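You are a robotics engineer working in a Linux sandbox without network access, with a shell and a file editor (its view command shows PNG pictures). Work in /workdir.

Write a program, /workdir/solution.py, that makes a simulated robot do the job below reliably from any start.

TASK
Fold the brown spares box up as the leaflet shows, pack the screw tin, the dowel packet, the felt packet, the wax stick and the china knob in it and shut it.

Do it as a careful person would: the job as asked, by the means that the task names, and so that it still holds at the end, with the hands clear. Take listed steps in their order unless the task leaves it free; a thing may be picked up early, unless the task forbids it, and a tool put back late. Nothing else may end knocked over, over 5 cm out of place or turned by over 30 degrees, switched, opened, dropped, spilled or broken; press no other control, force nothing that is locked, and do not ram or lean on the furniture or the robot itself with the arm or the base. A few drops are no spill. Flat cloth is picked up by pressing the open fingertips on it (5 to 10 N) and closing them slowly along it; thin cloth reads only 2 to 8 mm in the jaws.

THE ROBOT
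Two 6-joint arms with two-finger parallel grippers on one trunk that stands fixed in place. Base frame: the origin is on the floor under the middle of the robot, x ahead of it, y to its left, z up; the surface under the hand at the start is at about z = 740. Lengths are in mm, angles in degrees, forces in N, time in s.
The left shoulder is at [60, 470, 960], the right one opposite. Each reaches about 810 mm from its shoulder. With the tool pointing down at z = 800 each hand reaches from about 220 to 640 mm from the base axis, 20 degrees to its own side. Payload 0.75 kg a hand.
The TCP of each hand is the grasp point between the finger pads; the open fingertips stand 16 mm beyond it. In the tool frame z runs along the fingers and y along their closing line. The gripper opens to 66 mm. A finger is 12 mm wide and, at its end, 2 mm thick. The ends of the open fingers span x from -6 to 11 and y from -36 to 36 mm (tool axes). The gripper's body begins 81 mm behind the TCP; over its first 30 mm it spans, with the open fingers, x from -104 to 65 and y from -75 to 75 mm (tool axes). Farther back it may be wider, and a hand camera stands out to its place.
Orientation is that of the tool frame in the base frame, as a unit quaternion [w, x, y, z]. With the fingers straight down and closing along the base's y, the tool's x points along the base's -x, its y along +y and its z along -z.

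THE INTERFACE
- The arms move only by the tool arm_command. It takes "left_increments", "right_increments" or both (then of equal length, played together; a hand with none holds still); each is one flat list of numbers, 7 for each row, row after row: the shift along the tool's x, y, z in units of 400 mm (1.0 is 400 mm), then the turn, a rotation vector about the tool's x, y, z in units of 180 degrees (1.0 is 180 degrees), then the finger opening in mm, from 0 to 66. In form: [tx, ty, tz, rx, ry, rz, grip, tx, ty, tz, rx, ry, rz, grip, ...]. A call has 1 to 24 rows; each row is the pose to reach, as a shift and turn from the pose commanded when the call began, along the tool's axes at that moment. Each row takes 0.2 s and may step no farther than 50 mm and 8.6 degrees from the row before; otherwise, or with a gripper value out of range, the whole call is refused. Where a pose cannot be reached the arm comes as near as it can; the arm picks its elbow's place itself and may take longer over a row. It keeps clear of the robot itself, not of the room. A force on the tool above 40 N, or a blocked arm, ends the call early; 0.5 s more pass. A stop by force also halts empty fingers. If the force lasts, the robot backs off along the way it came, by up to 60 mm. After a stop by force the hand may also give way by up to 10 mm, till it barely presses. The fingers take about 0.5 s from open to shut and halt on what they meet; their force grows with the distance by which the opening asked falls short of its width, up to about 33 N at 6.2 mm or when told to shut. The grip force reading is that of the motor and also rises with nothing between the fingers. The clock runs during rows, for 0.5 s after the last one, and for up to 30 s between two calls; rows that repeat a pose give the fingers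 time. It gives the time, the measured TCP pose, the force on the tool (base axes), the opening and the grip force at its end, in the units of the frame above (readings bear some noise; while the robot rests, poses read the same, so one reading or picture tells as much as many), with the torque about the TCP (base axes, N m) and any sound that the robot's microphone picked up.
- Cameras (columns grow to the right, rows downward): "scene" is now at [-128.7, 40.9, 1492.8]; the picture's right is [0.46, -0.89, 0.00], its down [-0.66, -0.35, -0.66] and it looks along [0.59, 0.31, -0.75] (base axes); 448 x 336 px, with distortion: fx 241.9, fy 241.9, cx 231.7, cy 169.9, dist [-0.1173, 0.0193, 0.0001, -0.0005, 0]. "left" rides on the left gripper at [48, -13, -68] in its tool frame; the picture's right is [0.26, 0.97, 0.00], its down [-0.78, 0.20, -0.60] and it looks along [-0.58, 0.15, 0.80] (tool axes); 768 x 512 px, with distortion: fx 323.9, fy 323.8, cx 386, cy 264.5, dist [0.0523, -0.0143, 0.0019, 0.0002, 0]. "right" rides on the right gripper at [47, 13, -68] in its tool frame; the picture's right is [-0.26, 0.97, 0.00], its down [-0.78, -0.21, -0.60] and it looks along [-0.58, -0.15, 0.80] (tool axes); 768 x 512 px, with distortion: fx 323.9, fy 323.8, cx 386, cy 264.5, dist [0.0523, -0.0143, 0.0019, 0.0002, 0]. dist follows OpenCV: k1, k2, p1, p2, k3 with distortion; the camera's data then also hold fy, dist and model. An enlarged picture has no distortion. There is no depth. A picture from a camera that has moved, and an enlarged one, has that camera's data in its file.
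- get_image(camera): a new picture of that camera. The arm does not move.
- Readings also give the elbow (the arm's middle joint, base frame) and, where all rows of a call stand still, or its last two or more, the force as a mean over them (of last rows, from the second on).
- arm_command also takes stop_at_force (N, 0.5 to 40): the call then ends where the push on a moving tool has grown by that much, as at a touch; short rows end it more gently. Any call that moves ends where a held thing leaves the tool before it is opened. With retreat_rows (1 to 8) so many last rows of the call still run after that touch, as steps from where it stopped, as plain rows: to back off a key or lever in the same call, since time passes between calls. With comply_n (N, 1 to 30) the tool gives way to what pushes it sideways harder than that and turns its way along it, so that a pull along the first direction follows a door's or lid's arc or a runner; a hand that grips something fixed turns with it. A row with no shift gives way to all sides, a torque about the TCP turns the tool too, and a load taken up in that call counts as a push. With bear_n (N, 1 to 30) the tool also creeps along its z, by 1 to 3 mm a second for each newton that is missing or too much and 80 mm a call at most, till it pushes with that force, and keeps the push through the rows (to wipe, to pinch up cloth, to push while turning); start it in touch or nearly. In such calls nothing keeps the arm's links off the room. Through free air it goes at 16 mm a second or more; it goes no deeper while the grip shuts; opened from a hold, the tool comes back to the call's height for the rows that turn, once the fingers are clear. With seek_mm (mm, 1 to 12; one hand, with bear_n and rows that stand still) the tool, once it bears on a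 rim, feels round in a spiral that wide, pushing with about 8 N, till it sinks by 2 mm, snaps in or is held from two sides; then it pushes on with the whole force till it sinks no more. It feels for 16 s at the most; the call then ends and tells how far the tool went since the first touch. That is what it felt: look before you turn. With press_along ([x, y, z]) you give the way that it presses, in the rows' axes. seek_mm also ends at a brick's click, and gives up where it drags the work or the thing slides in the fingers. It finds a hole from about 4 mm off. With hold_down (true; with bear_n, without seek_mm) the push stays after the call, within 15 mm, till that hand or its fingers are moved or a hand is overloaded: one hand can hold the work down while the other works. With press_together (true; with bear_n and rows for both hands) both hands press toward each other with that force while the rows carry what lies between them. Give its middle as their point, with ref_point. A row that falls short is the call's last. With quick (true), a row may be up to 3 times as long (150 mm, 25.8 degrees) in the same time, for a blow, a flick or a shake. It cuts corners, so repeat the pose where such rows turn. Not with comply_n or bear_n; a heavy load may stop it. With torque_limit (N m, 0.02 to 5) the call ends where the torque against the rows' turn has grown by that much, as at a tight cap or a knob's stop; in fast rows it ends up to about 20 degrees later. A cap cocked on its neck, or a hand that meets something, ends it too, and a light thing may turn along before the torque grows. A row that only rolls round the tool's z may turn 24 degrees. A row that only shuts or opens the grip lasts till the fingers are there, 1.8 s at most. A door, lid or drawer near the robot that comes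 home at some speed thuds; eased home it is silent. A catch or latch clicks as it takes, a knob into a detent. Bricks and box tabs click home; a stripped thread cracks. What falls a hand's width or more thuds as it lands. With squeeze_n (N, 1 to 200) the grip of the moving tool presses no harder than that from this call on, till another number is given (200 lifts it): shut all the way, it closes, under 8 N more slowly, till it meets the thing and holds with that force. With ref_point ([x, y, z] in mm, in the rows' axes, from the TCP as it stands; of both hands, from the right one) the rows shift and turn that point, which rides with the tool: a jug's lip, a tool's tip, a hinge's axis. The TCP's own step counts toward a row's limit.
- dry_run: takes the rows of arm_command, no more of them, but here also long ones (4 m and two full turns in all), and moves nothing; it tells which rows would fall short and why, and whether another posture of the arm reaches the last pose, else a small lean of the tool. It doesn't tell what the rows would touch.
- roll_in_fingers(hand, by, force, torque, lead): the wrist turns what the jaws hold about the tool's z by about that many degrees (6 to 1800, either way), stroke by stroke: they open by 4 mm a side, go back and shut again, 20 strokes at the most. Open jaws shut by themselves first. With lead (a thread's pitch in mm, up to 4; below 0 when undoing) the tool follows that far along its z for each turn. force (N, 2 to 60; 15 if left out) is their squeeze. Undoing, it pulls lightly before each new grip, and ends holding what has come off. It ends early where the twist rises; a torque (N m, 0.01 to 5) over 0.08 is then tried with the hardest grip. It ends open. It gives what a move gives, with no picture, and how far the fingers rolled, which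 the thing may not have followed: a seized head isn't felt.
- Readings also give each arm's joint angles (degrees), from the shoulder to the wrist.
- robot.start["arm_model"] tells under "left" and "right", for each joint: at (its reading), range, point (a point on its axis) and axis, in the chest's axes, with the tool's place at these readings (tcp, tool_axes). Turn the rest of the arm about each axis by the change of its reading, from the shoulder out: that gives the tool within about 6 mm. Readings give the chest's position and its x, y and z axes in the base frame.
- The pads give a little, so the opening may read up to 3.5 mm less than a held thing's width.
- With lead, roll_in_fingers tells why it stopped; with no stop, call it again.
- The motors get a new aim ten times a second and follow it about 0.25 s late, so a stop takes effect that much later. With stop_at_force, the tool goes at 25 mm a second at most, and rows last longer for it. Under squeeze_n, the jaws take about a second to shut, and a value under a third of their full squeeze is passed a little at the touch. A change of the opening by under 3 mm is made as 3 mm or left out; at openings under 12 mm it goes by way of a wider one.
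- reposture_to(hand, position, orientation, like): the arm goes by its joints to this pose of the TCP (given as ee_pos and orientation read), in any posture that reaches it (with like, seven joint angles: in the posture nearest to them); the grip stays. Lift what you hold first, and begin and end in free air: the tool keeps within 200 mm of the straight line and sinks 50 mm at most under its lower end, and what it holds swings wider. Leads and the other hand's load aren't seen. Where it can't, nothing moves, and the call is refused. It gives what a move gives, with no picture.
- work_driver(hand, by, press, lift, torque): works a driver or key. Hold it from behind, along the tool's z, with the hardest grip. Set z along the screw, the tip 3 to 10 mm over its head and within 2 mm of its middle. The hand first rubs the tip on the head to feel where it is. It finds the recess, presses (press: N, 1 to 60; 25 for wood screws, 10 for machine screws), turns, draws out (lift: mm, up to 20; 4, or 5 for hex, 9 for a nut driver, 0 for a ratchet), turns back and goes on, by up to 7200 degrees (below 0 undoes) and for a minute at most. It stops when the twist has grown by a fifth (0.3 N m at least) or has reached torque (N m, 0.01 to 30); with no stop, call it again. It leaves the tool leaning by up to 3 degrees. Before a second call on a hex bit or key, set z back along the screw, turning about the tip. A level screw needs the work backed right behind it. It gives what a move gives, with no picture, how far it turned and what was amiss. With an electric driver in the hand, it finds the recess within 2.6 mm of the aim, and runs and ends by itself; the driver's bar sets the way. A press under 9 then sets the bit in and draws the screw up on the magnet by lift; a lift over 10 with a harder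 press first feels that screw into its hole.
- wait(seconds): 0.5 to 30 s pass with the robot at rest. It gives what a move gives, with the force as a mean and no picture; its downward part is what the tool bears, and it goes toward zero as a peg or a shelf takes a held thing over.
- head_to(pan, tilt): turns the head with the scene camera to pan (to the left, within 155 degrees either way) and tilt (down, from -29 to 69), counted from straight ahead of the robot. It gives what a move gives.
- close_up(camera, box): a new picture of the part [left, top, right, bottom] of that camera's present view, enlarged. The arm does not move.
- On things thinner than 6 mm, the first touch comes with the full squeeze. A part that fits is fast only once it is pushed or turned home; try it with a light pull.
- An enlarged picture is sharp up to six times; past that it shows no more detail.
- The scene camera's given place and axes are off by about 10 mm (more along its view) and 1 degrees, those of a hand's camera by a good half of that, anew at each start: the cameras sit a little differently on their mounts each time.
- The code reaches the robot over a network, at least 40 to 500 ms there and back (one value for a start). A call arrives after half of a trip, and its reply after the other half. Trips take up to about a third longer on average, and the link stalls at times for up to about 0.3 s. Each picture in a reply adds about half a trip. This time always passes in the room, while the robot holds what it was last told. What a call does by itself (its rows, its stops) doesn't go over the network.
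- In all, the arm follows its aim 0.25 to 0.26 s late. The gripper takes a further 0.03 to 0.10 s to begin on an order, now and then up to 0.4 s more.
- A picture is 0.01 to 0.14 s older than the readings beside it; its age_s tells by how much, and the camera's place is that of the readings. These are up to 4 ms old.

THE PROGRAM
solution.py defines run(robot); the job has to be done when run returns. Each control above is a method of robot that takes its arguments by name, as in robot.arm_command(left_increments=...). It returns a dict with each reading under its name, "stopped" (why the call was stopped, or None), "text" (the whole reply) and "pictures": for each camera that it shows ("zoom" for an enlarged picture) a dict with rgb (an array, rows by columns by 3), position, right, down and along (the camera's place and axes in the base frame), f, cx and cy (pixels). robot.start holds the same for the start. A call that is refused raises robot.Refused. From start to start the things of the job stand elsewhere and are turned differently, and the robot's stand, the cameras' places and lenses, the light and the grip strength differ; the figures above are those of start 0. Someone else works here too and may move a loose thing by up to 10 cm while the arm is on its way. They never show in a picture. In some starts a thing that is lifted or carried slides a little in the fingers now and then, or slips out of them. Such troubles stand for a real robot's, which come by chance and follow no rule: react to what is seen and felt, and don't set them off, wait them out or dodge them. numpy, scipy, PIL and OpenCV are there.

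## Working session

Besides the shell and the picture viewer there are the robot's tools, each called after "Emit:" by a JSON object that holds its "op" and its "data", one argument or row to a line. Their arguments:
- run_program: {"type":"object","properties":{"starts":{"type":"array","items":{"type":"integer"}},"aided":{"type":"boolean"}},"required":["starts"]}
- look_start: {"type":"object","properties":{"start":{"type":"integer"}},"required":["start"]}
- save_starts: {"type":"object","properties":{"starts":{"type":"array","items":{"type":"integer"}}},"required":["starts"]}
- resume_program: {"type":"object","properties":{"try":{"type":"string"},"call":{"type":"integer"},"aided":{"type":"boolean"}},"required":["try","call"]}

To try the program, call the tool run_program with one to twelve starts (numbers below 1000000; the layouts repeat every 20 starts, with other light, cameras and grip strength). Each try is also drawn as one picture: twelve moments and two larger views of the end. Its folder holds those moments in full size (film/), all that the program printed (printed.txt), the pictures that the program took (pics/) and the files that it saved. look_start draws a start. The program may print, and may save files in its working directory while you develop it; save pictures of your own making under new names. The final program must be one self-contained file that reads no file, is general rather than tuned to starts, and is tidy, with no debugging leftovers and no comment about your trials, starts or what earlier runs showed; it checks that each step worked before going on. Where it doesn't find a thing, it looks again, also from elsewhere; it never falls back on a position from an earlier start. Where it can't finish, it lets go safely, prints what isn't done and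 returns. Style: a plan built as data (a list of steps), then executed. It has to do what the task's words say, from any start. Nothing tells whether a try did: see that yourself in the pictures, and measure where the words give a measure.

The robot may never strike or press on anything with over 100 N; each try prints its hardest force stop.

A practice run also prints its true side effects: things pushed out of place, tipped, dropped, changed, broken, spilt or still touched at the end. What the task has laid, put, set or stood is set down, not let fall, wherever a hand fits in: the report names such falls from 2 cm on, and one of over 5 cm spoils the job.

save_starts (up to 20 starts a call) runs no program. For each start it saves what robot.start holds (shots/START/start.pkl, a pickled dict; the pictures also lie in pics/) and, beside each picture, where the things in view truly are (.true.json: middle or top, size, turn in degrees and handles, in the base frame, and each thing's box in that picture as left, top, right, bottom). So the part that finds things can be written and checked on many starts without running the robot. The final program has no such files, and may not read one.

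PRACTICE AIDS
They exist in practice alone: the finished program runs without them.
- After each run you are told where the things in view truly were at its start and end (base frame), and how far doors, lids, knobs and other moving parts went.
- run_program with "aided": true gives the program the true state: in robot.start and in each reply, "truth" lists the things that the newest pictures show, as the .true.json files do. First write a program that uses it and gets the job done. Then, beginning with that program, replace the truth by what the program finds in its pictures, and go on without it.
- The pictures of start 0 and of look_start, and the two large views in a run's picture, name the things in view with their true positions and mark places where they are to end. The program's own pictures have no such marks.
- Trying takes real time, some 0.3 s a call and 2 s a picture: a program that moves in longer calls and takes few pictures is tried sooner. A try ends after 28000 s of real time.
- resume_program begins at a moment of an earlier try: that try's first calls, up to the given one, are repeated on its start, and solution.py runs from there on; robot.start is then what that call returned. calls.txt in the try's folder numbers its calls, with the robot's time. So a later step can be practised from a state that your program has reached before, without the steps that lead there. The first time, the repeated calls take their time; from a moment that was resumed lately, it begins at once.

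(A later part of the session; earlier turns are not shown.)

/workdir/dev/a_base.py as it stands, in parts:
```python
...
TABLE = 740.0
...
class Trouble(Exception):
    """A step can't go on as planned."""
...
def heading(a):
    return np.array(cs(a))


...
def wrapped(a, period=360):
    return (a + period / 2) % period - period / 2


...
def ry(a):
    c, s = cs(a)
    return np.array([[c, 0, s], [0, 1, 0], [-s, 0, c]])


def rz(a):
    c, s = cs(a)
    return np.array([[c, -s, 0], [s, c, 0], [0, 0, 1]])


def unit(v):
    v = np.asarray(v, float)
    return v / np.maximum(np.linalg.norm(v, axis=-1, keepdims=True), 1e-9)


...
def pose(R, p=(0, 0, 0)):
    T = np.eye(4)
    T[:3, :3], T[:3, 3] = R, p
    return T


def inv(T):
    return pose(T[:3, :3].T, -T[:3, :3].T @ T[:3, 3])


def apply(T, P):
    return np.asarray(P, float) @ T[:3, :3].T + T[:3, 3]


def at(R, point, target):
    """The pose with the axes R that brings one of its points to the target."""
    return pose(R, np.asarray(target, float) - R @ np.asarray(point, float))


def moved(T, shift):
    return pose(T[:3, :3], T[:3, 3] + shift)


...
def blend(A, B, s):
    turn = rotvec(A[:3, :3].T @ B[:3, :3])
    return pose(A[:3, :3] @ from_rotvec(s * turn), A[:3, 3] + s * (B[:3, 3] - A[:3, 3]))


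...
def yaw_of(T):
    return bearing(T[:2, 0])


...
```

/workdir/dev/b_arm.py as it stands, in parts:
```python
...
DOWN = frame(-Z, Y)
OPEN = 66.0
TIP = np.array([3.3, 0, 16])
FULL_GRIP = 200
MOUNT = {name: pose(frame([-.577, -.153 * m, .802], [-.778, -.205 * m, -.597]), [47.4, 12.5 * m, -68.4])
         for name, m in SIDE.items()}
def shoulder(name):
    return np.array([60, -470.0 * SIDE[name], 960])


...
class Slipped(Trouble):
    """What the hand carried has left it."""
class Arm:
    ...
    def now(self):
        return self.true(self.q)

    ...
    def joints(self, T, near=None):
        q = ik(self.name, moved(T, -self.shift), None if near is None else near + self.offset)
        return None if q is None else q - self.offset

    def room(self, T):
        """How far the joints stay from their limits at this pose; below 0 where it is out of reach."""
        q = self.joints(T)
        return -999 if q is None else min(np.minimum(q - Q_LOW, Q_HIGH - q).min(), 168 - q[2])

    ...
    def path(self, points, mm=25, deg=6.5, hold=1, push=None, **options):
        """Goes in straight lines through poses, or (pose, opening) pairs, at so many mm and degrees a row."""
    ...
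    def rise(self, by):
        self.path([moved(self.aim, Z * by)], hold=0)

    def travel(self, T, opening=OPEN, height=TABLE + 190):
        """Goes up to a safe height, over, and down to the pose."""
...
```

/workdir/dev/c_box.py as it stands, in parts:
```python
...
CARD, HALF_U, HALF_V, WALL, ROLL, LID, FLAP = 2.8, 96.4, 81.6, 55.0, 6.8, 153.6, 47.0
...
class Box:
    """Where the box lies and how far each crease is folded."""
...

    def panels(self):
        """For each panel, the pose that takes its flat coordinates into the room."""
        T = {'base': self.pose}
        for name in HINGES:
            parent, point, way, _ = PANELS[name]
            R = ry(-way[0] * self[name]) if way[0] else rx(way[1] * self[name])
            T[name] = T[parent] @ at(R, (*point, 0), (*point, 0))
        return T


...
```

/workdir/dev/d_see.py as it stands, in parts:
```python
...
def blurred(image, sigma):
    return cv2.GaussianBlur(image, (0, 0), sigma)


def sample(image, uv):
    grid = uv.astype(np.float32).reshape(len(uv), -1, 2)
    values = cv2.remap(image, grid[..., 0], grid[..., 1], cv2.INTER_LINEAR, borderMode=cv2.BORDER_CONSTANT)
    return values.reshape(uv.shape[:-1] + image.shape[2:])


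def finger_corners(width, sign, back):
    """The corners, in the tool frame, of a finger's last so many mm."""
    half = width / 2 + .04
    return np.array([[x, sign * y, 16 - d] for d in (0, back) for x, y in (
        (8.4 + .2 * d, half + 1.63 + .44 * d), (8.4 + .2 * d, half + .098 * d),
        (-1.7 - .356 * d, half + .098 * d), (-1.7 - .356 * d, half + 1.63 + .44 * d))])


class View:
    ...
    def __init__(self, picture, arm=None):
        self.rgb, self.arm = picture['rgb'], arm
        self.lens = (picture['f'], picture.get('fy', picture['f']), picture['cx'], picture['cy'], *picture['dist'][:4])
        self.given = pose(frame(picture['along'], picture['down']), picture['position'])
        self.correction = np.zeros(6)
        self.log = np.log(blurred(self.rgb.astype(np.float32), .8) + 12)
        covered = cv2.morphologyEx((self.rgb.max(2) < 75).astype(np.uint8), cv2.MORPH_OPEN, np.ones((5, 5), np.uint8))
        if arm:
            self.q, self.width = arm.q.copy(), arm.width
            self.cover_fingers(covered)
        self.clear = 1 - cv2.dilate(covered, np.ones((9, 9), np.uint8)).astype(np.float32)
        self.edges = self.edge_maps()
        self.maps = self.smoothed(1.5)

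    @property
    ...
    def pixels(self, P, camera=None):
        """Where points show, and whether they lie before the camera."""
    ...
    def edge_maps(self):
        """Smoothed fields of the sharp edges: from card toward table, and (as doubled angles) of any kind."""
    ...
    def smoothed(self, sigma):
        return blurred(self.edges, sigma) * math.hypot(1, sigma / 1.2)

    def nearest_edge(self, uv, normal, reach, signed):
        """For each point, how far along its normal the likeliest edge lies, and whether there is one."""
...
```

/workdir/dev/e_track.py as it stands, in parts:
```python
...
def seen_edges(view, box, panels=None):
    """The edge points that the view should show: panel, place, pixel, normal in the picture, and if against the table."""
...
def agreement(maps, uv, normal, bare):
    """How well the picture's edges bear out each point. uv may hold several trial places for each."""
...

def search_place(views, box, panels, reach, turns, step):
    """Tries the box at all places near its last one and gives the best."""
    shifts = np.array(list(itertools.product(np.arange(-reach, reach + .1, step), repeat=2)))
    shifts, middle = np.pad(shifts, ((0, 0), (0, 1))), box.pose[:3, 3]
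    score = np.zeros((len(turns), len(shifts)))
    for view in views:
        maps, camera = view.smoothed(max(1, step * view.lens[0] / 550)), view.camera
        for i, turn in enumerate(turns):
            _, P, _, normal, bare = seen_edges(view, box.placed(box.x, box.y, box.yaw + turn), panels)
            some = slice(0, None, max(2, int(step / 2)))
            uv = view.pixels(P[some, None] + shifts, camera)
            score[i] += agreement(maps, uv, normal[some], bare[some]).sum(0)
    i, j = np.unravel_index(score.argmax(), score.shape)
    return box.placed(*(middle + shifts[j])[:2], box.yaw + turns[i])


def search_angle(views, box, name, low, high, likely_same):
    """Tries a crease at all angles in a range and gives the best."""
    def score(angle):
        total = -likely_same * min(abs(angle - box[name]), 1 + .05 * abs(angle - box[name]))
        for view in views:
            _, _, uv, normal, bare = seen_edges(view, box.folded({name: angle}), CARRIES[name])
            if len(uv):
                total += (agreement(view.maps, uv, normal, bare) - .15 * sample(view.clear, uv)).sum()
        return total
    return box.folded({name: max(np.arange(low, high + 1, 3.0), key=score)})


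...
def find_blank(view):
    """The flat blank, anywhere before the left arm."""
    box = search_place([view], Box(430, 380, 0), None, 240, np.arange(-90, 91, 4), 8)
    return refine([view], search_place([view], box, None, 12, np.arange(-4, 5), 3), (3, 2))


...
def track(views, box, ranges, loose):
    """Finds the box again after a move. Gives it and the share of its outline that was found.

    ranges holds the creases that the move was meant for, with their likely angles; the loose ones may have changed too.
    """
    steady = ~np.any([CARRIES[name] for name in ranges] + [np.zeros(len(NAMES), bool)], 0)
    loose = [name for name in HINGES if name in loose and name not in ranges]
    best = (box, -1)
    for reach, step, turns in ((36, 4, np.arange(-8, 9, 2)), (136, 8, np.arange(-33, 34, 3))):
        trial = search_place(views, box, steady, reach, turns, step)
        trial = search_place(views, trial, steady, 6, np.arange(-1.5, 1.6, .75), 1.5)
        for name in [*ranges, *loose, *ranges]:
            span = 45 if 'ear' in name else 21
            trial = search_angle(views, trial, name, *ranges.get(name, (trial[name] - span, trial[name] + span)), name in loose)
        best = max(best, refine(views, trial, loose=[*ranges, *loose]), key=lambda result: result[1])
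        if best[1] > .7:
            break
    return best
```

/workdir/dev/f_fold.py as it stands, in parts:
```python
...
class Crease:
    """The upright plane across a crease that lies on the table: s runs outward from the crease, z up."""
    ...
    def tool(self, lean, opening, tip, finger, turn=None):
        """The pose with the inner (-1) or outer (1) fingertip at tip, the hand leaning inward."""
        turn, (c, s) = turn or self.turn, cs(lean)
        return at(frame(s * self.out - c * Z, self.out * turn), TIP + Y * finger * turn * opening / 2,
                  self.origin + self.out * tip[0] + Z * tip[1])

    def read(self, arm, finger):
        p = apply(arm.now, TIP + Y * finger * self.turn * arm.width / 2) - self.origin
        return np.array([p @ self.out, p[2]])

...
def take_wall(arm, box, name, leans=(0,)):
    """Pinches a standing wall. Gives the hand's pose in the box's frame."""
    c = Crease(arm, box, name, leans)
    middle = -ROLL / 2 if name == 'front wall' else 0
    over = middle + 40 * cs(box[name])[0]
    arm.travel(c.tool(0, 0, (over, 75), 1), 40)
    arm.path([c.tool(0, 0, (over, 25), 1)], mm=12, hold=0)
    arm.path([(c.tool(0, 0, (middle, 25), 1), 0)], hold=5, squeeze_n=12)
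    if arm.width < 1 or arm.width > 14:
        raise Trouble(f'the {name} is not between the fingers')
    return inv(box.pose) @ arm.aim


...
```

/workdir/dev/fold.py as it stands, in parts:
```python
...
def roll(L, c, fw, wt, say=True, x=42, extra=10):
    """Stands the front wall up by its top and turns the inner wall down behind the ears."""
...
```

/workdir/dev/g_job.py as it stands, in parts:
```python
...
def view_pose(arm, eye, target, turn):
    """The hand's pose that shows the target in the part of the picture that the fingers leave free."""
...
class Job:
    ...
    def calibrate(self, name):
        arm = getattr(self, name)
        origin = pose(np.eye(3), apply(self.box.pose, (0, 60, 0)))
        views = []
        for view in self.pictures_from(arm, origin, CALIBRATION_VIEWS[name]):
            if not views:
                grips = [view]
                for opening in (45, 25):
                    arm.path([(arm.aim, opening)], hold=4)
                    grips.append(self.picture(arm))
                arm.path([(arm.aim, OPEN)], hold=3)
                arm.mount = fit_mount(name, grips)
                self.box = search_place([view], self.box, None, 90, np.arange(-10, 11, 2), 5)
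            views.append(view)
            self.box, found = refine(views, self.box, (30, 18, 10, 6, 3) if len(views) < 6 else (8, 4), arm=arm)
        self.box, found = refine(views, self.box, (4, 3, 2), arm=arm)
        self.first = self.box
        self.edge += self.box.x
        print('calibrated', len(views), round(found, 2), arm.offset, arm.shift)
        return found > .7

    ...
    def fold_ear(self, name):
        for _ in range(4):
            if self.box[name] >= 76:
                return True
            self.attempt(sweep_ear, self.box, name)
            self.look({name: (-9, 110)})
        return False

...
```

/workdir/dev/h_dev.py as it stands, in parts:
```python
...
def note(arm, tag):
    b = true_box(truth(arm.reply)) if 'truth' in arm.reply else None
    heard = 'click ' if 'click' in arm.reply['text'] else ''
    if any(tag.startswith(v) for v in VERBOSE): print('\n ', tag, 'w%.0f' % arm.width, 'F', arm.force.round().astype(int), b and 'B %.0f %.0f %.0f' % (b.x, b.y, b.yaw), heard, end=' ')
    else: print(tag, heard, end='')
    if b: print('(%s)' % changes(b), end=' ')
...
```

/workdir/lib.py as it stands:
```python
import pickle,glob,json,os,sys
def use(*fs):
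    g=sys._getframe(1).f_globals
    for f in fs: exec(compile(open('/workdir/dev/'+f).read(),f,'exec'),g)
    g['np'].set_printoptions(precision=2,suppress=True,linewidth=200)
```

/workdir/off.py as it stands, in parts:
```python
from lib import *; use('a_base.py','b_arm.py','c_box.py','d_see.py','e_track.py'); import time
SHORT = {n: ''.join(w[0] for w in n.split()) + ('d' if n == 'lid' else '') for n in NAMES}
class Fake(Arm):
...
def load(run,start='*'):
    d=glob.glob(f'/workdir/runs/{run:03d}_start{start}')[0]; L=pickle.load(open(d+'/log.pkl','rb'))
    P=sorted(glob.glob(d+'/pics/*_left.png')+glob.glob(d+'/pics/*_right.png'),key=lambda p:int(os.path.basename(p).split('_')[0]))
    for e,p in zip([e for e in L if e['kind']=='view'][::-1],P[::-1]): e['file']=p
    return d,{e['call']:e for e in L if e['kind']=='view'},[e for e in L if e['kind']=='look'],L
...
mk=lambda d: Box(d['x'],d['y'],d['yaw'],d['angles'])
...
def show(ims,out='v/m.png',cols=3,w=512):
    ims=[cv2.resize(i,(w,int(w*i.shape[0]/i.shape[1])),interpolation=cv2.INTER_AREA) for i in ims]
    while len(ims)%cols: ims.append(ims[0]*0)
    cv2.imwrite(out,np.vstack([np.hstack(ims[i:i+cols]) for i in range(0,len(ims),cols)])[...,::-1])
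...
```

View /workdir/v/m.png

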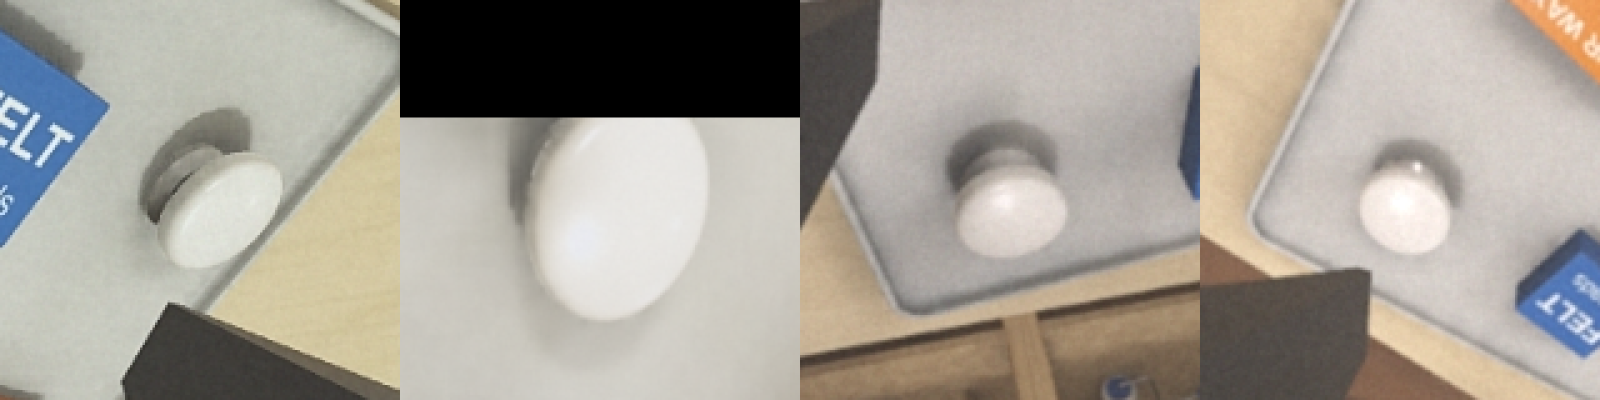

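```bash
cd /workdir; cat > dev/e_zparts.py <<'EOF'
# ---------------------------------------------------------------- finding the parts

TRAY_FLOOR = 4.0
# Length, width and corner radius; the heights of the upright sides' foot and top; hue, its spread and the least saturation.
SHAPES = {
    'screw tin': (49, 49, 24.5, 0, 19, (3, 12, 60)),
    'dowel packet': (60, 34, 0, 0, 18, (120, 45, 25)),
    'felt packet': (40, 40, 0, 0, 17, (217, 25, 25)),
    'wax stick': (62, 22, 0, 0, 17, (29, 10, 108)),
    'china knob': (33, 33, 16.5, 17, 21, None),
    'tray': (250, 200, 10, 4, 6, None),
}


class Part:
    """A thing with upright sides that stands on the tray, or about as high."""

    def __init__(self, name, x, y, yaw=0.0):
        self.name, self.x, self.y, self.yaw = name, x, y, yaw
        self.length, self.width, self.radius, self.foot, self.top, self.colour = SHAPES[name]
        self.round = self.length == 2 * self.radius
        self.pose = pose(rz(yaw), (x, y, TABLE + TRAY_FLOOR))

    def placed(self, x, y, yaw):
        return Part(self.name, x, y, yaw)

    def ring(self, height=0.0):
        half = np.array([self.length, self.width]) / 2 - self.radius
        angles = np.arange(7.5, 360, 15) if self.radius else (45, 135, 225, 315)
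        return apply(self.pose, [(*(np.sign(heading(a)) * half + self.radius * heading(a)), height) for a in angles])

    def distance(self, P):
        """How far points lie outside the outline, seen from above."""
        d = np.abs(apply(inv(self.pose), P)[..., :2]) - (np.array([self.length, self.width]) / 2 - self.radius)
        return np.linalg.norm(np.maximum(d, 0), axis=-1) + np.minimum(d.max(-1), 0) - self.radius

    def edges(self, view):
        """Points on the silhouette in a view, their normals in the picture, and that none is of card against table."""
        C, camera = np.concatenate([self.ring(self.foot), self.ring(self.top)]), view.camera
        hull = C[cv2.convexHull(view.pixels(C, camera).astype(np.float32), returnPoints=False)[:, 0]]
        P, along = [], []
        for a, b in zip(hull, np.roll(hull, -1, 0)):
            n = math.ceil(np.linalg.norm(b - a) / 5)
            P += [a + (b - a) * (i + .5) / n for i in range(n)]
            along += [unit(b - a)] * n
        P = np.array(P)
        normal = unit(view.pixels(P + .2 * np.array(along), camera) - view.pixels(P, camera))[:, ::-1] * [1, -1]
        return P, normal, np.zeros(len(P), bool)

    def tint(self, view):
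        """How much each pixel has the part's colour, from 0 to 1."""
        hue, saturation, value = cv2.split(cv2.cvtColor(blurred(view.rgb, 1), cv2.COLOR_RGB2HSV).astype(np.float32))
        if not self.colour:
            return np.clip((60 - saturation) / 25, 0, 1) * np.clip((value - blurred(value, 25) + 4) / 16, 0, 1)
        middle, spread, least = self.colour
        return (np.abs(wrapped(2 * hue - middle)) < spread) * np.clip((saturation - least) / 25, 0, 1) * (value > 90)


def mean_seen(views, P, value):
    """The mean of a measure over the points along P's first axis, in the views that show them."""
    total, count = 0, 1e-3 + .3 * len(P)
    for i, view in enumerate(views):
        uv = view.pixels(P)
        clear = sample(view.clear, uv)
        total, count = total + (value(i, uv) * clear).sum(0), count + clear.sum(0)
    return total / count


def outline_seen(views, part):
    """The share of the part's silhouette that the views bear out."""
    hits, tried = 0, 0
    for view in views:
        P, normal, bare = part.edges(view)
        uv = view.pixels(P)
        hits += view.nearest_edge(uv, normal, 2.5, bare)[1].sum()
        tried += (sample(view.clear, uv) > .99).sum()
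    return hits / max(tried, .6 * len(P))


def find_part(views, near, reach, others=()):
    """Looks for a part round a place. Gives it, and how sure that is from 0 to 1."""
    tints = [near.tint(view) for view in views]
    shifts = grid(reach, 3)
    spots = near.pose[:3, 3] + Z * near.top + shifts
    patch = grid(10, 5)[:, None]

    def coloured(P):
        return mean_seen(views, P, lambda i, uv: sample(tints[i], uv))
    score = coloured(patch + spots)
    if near.round:
        score = score * np.clip(place_scores(views, near, shifts, 3) / 20, 0, None)
    for other in others:
        score[other.distance(spots) < near.width / 2 - 4] = 0
    best = (near, 0)
    for _ in range(3):
        spot = spots[score.argmax()]
        score[np.linalg.norm(spots - spot, axis=1) < 30] = 0
        part = search_place(views, near.placed(*spot[:2], 0), 21, [0] if near.round else np.arange(0, 180, 7.5), 3)
        part = search_place(views, part, 3, [0] if near.round else np.arange(-4, 5, 2), 1)
        sure = outline_seen(views, part) * min(1, 2 * coloured(patch + apply(part.pose, Z * part.top))[0])
        best = max(best, (part, sure), key=lambda result: result[1])
    return best


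def find_tray(views, near, reach):
    tray = search_place(views, near, reach, np.arange(0, 180, 4), 8)
    tray = search_place(views, tray, 12, np.arange(-4, 5), 2)
    return tray, outline_seen(views, tray)


EOF
python3 - <<'EOF'
s=open('dev/e_track.py').read()
a=s.index('def search_place'); b=s.index('def search_angle')
s=s[:a]+'''def grid(reach, step):
    """Level shifts, up to so far either way."""
    return np.array([(*xy, 0) for xy in itertools.product(np.arange(-reach, reach + .1, step), repeat=2)])


def place_scores(views, thing, shifts, step, **which):
    """How well the views' edges fit the thing at each shift."""
    score = np.zeros(len(shifts))
    for view in views:
        P, normal, bare = thing.edges(view, **which)
        some = slice(0, None, 1 if len(P) < 60 else max(2, int(step / 2)))
        maps = view.smoothed(max(1, step * view.lens[0] / 550))
        score += agreement(maps, view.pixels(P[some, None] + shifts), normal[some], bare[some]).sum(0)
    return score


def search_place(views, thing, reach, turns, step, **which):
    """Tries the box or a part at all places near its last one and gives the best."""
    shifts = grid(reach, step)
    score = np.array([place_scores(views, thing.placed(thing.x, thing.y, thing.yaw + turn), shifts, step, **which)
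                      for turn in turns])
    i, j = np.unravel_index(score.argmax(), score.shape)
    return thing.placed(*(thing.pose[:3, 3] + shifts[j])[:2], thing.yaw + turns[i])


'''+s[b:]
s=s.replace("search_place([view], Box(430, 380, 0), None, 240,","search_place([view], Box(430, 380, 0), 240,").replace("search_place([view], box, None, 12,","search_place([view], box, 12,")
s=s.replace("search_place(views, box, steady, reach, turns, step)","search_place(views, box, reach, turns, step, panels=steady)").replace("search_place(views, trial, steady, 6, np.arange(-1.5, 1.6, .75), 1.5)","search_place(views, trial, 6, np.arange(-1.5, 1.6, .75), 1.5, panels=steady)")
s=s.replace("agreement(view.maps, uv","agreement(view.smoothed(1.5), uv")
open('dev/e_track.py','w').write(s.rstrip('\n')+'\n\n\n')
s=open('dev/d_see.py').read()
s=s.replace("""        self.edges = self.edge_maps()
        self.maps = self.smoothed(1.5)
""","""        self.maps = {0: self.edge_maps()}
""").replace("""        return blurred(self.edges, sigma) * math.hypot(1, sigma / 1.2)
""","""        if sigma not in self.maps:
            self.maps[sigma] = blurred(self.maps[0], sigma) * math.hypot(1, sigma / 1.2)
        return self.maps[sigma]
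""")
open('dev/d_see.py','w').write(s)
s=open('dev/c_box.py').read()
s=s.replace('''    def panels(self):''','''    def edges(self, view, panels=None):
        _, P, _, normal, bare = seen_edges(view, self, panels)
        return P, normal, bare

    def panels(self):''')
open('dev/c_box.py','w').write(s)
s=open('dev/g_job.py').read().replace("search_place([view], self.box, None, 90,","search_place([view], self.box, 90,"); open('dev/g_job.py','w').write(s)
s=open('off.py').read().replace("'e_track.py')","'e_track.py','e_zparts.py')"); open('off.py','w').write(s)
EOF
cat > t19.py <<'EOF'
from off import *
for s in (7,17,5,16,18,12):
    d,V,K,L=load(84,s); E=list(V.values())[-4:]; vs=[view(d,e) for e in E][:3]; T={}; t0=time.time()
    for e in V.values(): T.update(e['truth'])
    G=L[-1]['gauge']; out=''; others=[]
    for n in SHAPES:
        t=T[n if n!='tray' else 'flat grey tray']; p=apply(G,t['centre'])
        f,q=find_tray(vs,Part(n,430,10),120) if n=='tray' else find_part(vs,Part(n,430,10),210,others)
        others.append(f); out+=' | %s %.2f %.0f %.0f'%(n[:4],q,f.x-p[0],f.y-p[1])+('' if f.round else ' %.0f'%wrapped(f.yaw-t['yaw']-yaw_of(G),90 if 'felt' in n else 180))
    print(s,out,'%.0fs'%(time.time()-t0))
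EOF
python3 t19.py
```

```text
7  | scre 0.97 3 0 | dowe 0.93 3 0 -0 | felt 1.00 4 -1 -1 | wax  1.00 3 -1 -1 | chin 0.97 4 -2 | tray 0.99 2 0 -0 3s
17  | scre 0.98 1 -0 | dowe 0.99 2 -0 -0 | felt 1.00 1 -0 1 | wax  0.26 2 0 -0 | chin 0.97 1 2 | tray 0.91 0 3 1 3s
5  | scre 0.96 1 2 | dowe 0.99 1 -0 -0 | felt 1.00 0 -0 -1 | wax  0.98 0 -1 -1 | chin 1.00 0 -0 | tray 0.97 -1 1 -0 3s
16  | scre 0.55 1 -1 | dowe 0.99 1 0 -0 | felt 0.98 -0 0 1 | wax  1.00 1 -1 -1 | chin 0.92 2 -1 | tray 0.97 1 2 1 3s
18  | scre 1.00 1 0 | dowe 1.00 2 1 -1 | felt 0.54 1 1 0 | wax  0.71 2 0 -1 | chin 0.63 -100 -148 | tray 0.76 -0 4 0 3s
12  | scre 0.99 1 0 | dowe 0.97 -0 0 0 | felt 1.00 0 1 -1 | wax  0.45 1 1 0 | chin 0.96 1 1 | tray 0.91 0 3 0 3s
```

```bash
cd /workdir; python3 - <<'EOF'
from off import *
d,V,K,L=load(84,18); E=list(V.values())[-4:]; vs=[view(d,e) for e in E][:3]
k=Part('china knob',433,120); 
show([v.rgb[:340] for v in vs]+[np.dstack([k.tint(v)*255]*3).astype(np.uint8)[:340] for v in vs],cols=3,w=600)
EOF
```

```text
(no output)
```

View /workdir/v/m.png

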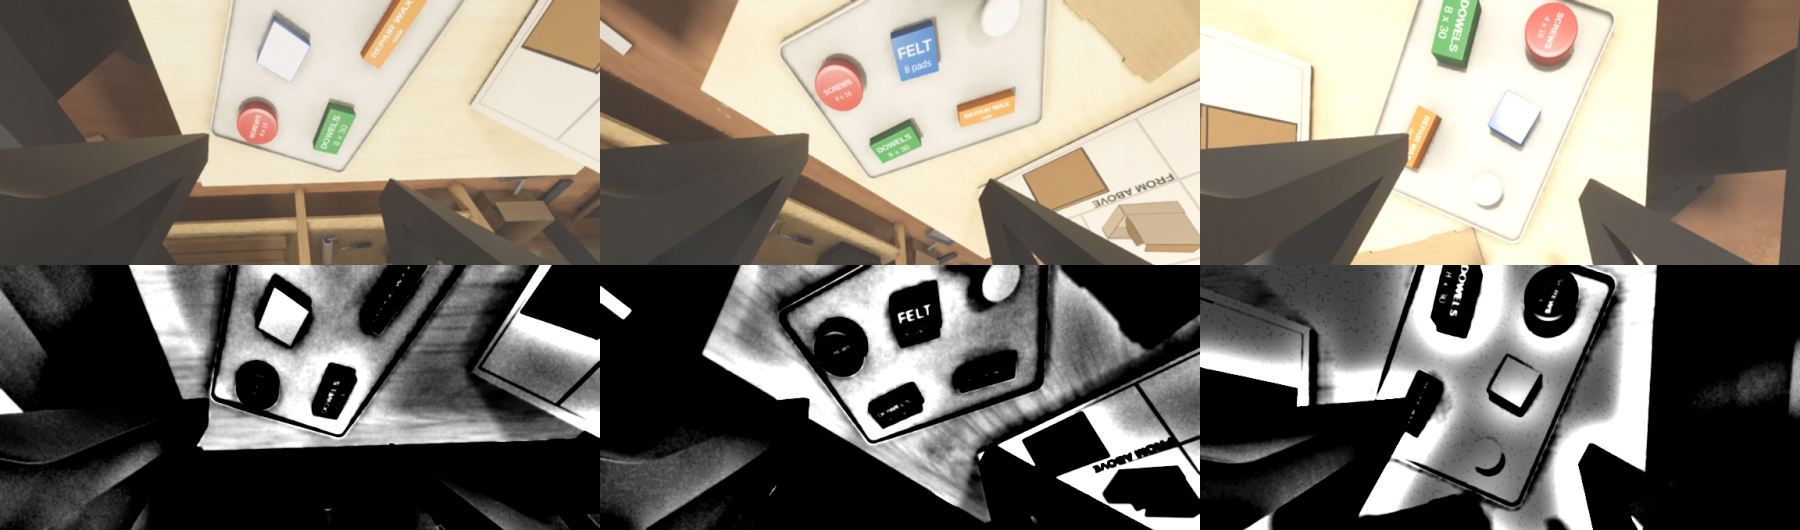

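```bash
cd /workdir; python3 - <<'EOF'
s=open('dev/e_zparts.py').read()
s=s.replace("""    'tray': (250, 200, 10, 4, 6, None),
}
""","""    'tray': (250, 200, 10, 4, 6, None),
    'walls': (193, 160, 0, 0, 53, None),
}
HOLLOW = ('tray', 'walls')
""")
s=s.replace('''        """How far points lie outside the outline, seen from above."""
        d = np.abs(apply(inv(self.pose), P)[..., :2]) - (np.array([self.length, self.width]) / 2 - self.radius)
        return np.linalg.norm(np.maximum(d, 0), axis=-1) + np.minimum(d.max(-1), 0) - self.radius
''','''        """How far points lie from the thing (from its rim if it is hollow), seen from above."""
        d = np.abs(apply(inv(self.pose), P)[..., :2]) - (np.array([self.length, self.width]) / 2 - self.radius)
        outside = np.linalg.norm(np.maximum(d, 0), axis=-1) + np.minimum(d.max(-1), 0) - self.radius
        return np.abs(outside + 2) - 2 if self.name in HOLLOW else outside
''')
s=s.replace("np.clip((value - blurred(value, 25) + 4) / 16, 0, 1)","np.clip((value - blurred(value, 25) + 12) / 16, 0, 1)")
s=s.replace("for _ in range(3):\n        spot","for _ in range(4):\n        spot")
s=s.replace("""        sure = outline_seen(views, part) * min(1, 2 * coloured(patch + apply(part.pose, Z * part.top))[0])
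""","""        top = patch + apply(part.pose, Z * part.top)
        sure = outline_seen(views, part) * min(1, 4 * coloured(top)[0])
        if not part.colour:
            sure *= 1 - min(1, 3 * mean_seen(views, top, lambda i, uv: np.linalg.norm(sample(views[i].maps[0], uv)[..., 2:], axis=-1))[0])
""")
open('dev/e_zparts.py','w').write(s)
s=open('t19.py').read().replace("for n in SHAPES:","for n in ['tray']+list(SHAPES)[:5]:"); open('t19.py','w').write(s)
EOF
python3 t19.py; python3 - <<'EOF'
from off import *; use('g_job.py')
A=Fake(dict(hand='left',offset=np.zeros(6),shift=np.zeros(3),mount=MOUNT['left'],q=None,width=66))
d,V,K,L=load(84,18); v=view(d,list(V.values())[-1])
for c in ((430,10),(470,-26),(400,140)):
  o=pose(np.eye(3), (*c, TABLE)); P=grid(130,10)+o[:3,3]; P=P[np.linalg.norm(P-o[:3,3],axis=1)<150]
  for y in (-105,-60,-15,30,75,120,165):
    best=[]
    for ex in range(-160,1,40):
      for ey in range(40,201,40):
        for ez in (300,340,380):
          for f in (0,.2,.4):
            T=view_pose(A,apply(o,(ex,ey,ez)),apply(o,(f*ex,f*ey,0)),y)
            if A.room(T)>8: best.append((round(sample(v.clear,v.pixels(P,T@A.mount)).mean()-.0006*math.hypot(ex,ey,ez),2),ex,ey,ez,f))
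    print(c,y,sorted(best)[-1:])
EOF
```

```text
7  | tray 0.99 2 0 -0 | scre 0.97 3 0 | dowe 0.99 3 -1 1 | felt 1.00 4 -1 -1 | wax  1.00 3 -1 -1 | chin 0.72 4 -2 3s
17  | tray 0.91 0 3 1 | scre 0.98 1 -0 | dowe 0.99 2 -0 -0 | felt 1.00 1 -0 1 | wax  0.51 2 0 -0 | chin 0.76 1 2 3s
5  | tray 0.97 -1 1 -0 | scre 0.96 1 2 | dowe 0.99 1 -0 -0 | felt 1.00 0 -0 -1 | wax  0.98 0 -1 -1 | chin 0.86 0 -0 3s
16  | tray 0.97 1 2 1 | scre 1.00 1 -1 | dowe 0.99 1 0 -0 | felt 0.98 -0 0 1 | wax  1.00 1 -1 -1 | chin 0.68 2 -1 3s
18  | tray 0.76 -0 4 0 | scre 1.00 1 0 | dowe 1.00 2 1 -1 | felt 0.98 1 1 0 | wax  0.99 2 0 -1 | chin 0.77 1 0 3s
12  | tray 0.91 0 3 0 | scre 0.99 1 0 | dowe 0.97 -0 0 0 | felt 1.00 0 1 -1 | wax  0.90 1 1 0 | chin 0.60 1 1 3s
(430, 10) -105 [(np.float32(0.78), 0, 160, 300, 0.4)]
(430, 10) -60 [(np.float32(0.77), -160, 120, 300, 0.4)]
(430, 10) -15 [(np.float32(0.77), -160, 40, 300, 0.4)]
(430, 10) 30 [(np.float32(0.7), -160, 40, 380, 0.4)]
(430, 10) 75 [(np.float32(0.75), 0, 200, 300, 0)]
(430, 10) 120 [(np.float32(0.76), -160, 200, 300, 0)]
(430, 10) 165 [(np.float32(0.71), -160, 40, 380, 0)]
(470, -26) -105 [(np.float32(0.78), 0, 160, 300, 0.4)]
(470, -26) -60 [(np.float32(0.77), -160, 120, 300, 0.4)]
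(470, -26) -15 [(np.float32(0.77), -160, 40, 300, 0.4)]
(470, -26) 30 [(np.float32(0.7), -160, 40, 380, 0.4)]
(470, -26) 75 [(np.float32(0.75), 0, 200, 300, 0)]
(470, -26) 120 [(np.float32(0.76), -160, 200, 300, 0)]
(470, -26) 165 [(np.float32(0.71), -160, 40, 380, 0)]
(400, 140) -105 [(np.float32(0.78), 0, 160, 300, 0.4)]
(400, 140) -60 [(np.float32(0.77), -160, 120, 300, 0.4)]
(400, 140) -15 [(np.float32(0.77), -160, 40, 300, 0.4)]
(400, 140) 30 [(np.float32(0.7), -160, 40, 380, 0.4)]
(400, 140) 75 [(np.float32(0.75), 0, 200, 300, 0)]
(400, 140) 120 [(np.float32(0.76), -160, 160, 300, 0)]
(400, 140) 165 [(np.float32(0.71), -160, 40, 380, 0)]
```

```bash
cd /workdir; cat > dev/f_zpack.py <<'EOF'
# ---------------------------------------------------------------- packing

GRASP_HEIGHT = TABLE + TRAY_FLOOR + 1.5
OVER_PARTS, OVER_WALLS = 36, 66
GENTLE_GRIP = 8
# Where each part goes in the box, with its length toward the lid.
SPOTS = {'screw tin': (-38, 33), 'dowel packet': (35, 33), 'felt packet': (-45, -28), 'wax stick': (2, -28),
         'china knob': (46, -28)}


def walls_of(box):
    return Part('walls', box.x, box.y, box.yaw)


def clearance(T, opening, things):
    """The least level distance between the fingers and the things that stand as high as they do."""
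    corners = [finger_corners(opening, sign, back)[4:] for sign in (-1, 1) for back in (0, 5, 12, 20, 35, 52)]
    P = apply(T, np.concatenate(corners + [(C + np.roll(C, 1, 0)) / 2 for C in corners]))
    return min([thing.distance(P)[P[:, 2] < thing.pose[2, 3] + thing.top + 2].min(initial=99) for thing in things] + [99])


def reaches_down(arm, T):
    return min(arm.room(T), arm.room(moved(T, Z * (OVER_WALLS + 10)))) > 4


def best_grasp(arm, part, things, most_pitch):
    """The hand's pose and opening that take the part across its width, as upright and as clear of the rest as can be."""
    turns = range(0, 360, 15 if part.round else 90 if part.length == part.width else 180)
    options = []
    for turn, pitch, spare in itertools.product(turns, range(-most_pitch, most_pitch + 1, 5), (16, 9)):
        R = rz(part.yaw + turn) @ ry(pitch) @ DOWN
        T, opening = at(R, TIP, (part.x, part.y, GRASP_HEIGHT + .1 * abs(pitch))), min(OPEN, part.width + spare)
        twist = abs(wrapped(part.yaw + turn + 50))
        if twist < 100 and reaches_down(arm, T):
            room = clearance(T, opening, things)
            options.append((3 * min(room, 4) + spare / 2 - abs(pitch) / 2 - twist / 40, T, opening))
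    return max(options, key=lambda option: option[0])[1:] if options else None


def free_spot(part, box, packed):
    """The part as it should lie in the box: at its own spot, or else at the nearest one that is free."""
    def cost(spot):
        there = part.placed(*apply(box.pose, spot)[:2], box.yaw - 90)
        hand = at(rz(there.yaw) @ DOWN, TIP, (there.x, there.y, GRASP_HEIGHT))
        room = min([clearance(hand, part.width + 8, packed + [walls_of(box)]), 61 - abs(spot[1]) - part.length / 2]
                   + [other.distance(there.ring()).min() for other in packed]
                   + [there.distance(other.ring()).min() for other in packed])
        return math.dist(spot[:2], SPOTS[part.name]) - 40 * min(room, 0), there
    return min(map(cost, grid(90, 6) + (*SPOTS[part.name], 0)), key=lambda result: result[0])[1]


def lies_in(part, box):
    """Whether the part is in the box and out of the way of the lid's wings and flap."""
    return (np.abs(apply(inv(box.pose), part.ring())[:, :2]) < (82, 69)).all()


def pick_up(arm, part, grasp, opening):
    """From above the grasp: goes down, closes gently and lifts the part over the others."""
    arm.path([(moved(grasp, Z * 30), opening)], mm=15, hold=0)
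    arm.path([grasp], mm=8)
    if arm.now[2, 3] > grasp[2, 3] + 6:
        raise Trouble(f'the fingers met something above the {part.name}')
    arm.path([(grasp, 0)], hold=6, squeeze_n=GENTLE_GRIP)
    note(arm, 'held%.0f' % arm.width)
    if arm.width < 12:
        raise Trouble(f'the {part.name} is not between the fingers')
    arm.carrying = True


def carry(arm, grasp, goal, walls):
    """Takes what is held to the goal, as low as the way allows, and sets it down."""
    held, way = arm.width, [blend(grasp, goal, f) for f in np.linspace(0, 1, 17)]
    near = np.array([walls.distance(T[:3, 3]) < 75 for T in way])
    arm.path([moved(T, Z * (OVER_WALLS if high else OVER_PARTS)) for T, high in zip(way, near)], mm=20, hold=0)
    if arm.width < held - 8:
        raise Slipped('the hand is empty')
    arm.path([moved(goal, Z * 12)], mm=12, hold=0)
    arm.path([goal], mm=4)
    arm.carrying = False
    arm.path([(goal, min(OPEN, arm.width + 10))], hold=3, squeeze_n=FULL_GRIP)
    arm.path([moved(goal, Z * 25), moved(goal, Z * 90)], mm=12, hold=0)


def tray_shift(tray, box, edge):
    """How far the tray can be drawn toward the left shoulder before the table ends or the box is in the way."""
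    def gain(shift):
        ring = tray.ring() + shift
        free = ring[:, 0].min() > min(edge + 15, tray.ring()[:, 0].min() - 1) and ring[:, 1].max() < box.y - HALF_V - 35
        return -np.linalg.norm(tray.pose[:3, 3] + shift - shoulder('left')) - .2 * np.linalg.norm(shift) - 999 * (not free)
    return max(grid(70, 5) + (-60, 70, 0), key=gain)


def slide_tray(arm, tray, shift, things):
    """Slides the tray by its rim, held where the pull goes most nearly through its middle."""
    options = []
    for turn, along in itertools.product(range(0, 360, 90), range(-100, 101, 5)):
        half, out = np.roll([tray.length / 2, tray.width / 2], turn // 90), rz(tray.yaw + turn)
        arm_of = out @ (half[0] - 2, along, 0)
        T = at(rz(wrapped(tray.yaw + turn + 140, 180) - 50) @ DOWN, TIP, (*(tray.pose[:3, 3] + arm_of)[:2], GRASP_HEIGHT - .8))
        if abs(along) < half[1] - 20 and reaches_down(arm, T) and reaches_down(arm, moved(T, shift)):
            room = min(clearance(T, 20, things), 5)
            options.append((20 * room - np.linalg.norm(np.cross(arm_of, unit(shift))), T))
    if not options:
        raise Trouble("the tray's rim is out of reach")
    T = max(options, key=lambda option: option[0])[1]
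    arm.travel(moved(T, Z * 40), 20)
    arm.path([T], mm=8, squeeze_n=FULL_GRIP)
    arm.path([(T, 0)], hold=4)
    note(arm, 'rim%.1f' % arm.width)
    arm.path([moved(T, shift)], mm=10)
    arm.path([(arm.aim, 20)], hold=2)
    arm.rise(70)


EOF
python3 - <<'EOF'
s=open('dev/f_fold.py').read()
s=s.replace("if arm.width < 1 or arm.width > 14:","if arm.width > 14:")
open('dev/f_fold.py','w').write(s.rstrip('\n')+'\n\n\n')
EOF
python3 - <<'EOF'
from off import *; use('f_fold.py')
A=Fake(dict(hand='left',offset=np.zeros(6),shift=np.zeros(3),mount=MOUNT['left'],q=None,width=66))
d,V,K,L=load(83); b=mk(K[42]['prior']); print(b.x,b.y,b.yaw)
for name in ('right lid wing','left lid wing','lid flap'):
  c=Crease(A,b,name); print(name,c.turn)
  for turn in (1,-1):
    print(turn,[ (a,A.joints(c.tool(a,60,(-19,0),-1,turn)).round().astype(int).tolist()) for a in (0,20,30,42)])
EOF
```

```text
464.5756996220146 328.10892611140014 -3.135547504383549
right lid wing 1
1 [(0, [-8, 49, 71, 0, 59, -101]), (20, [-10, 38, 95, 9, 28, -110]), (30, [-11, 35, 105, 32, 13, -133]), (42, [-12, 34, 114, 131, 13, 127])]
-1 [(0, [-8, 50, 71, 0, 60, 78]), (20, [-10, 38, 95, 10, 28, 69]), (30, [-12, 35, 104, 33, 14, 45]), (42, [-13, 34, 114, 128, 14, -51])]
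left lid wing -1
1 [(0, [-16, 23, 126, 0, 31, 71]), (20, [-12, 31, 109, -6, 59, 79]), (30, [-11, 37, 100, -7, 72, 80]), (42, [-10, 45, 88, -9, 88, 81])]
-1 [(0, [-15, 22, 127, 0, 31, -108]), (20, [-11, 31, 109, -6, 59, -101]), (30, [-10, 37, 100, -7, 72, -99]), (42, [-9, 45, 89, -8, 88, -99])]
lid flap 1
1 [(0, [-20, 38, 94, 0, 48, -24]), (20, [-11, 35, 101, -29, 42, 7]), (30, [-6, 36, 103, -44, 45, 23]), (42, [-1, 38, 104, -58, 52, 39])]
-1 [(0, [-21, 37, 96, 0, 47, 156]), (20, [-11, 34, 103, -30, 42, -172]), (30, [-7, 35, 105, -45, 44, -156]), (42, [-1, 37, 106, -59, 51, -140])]
```

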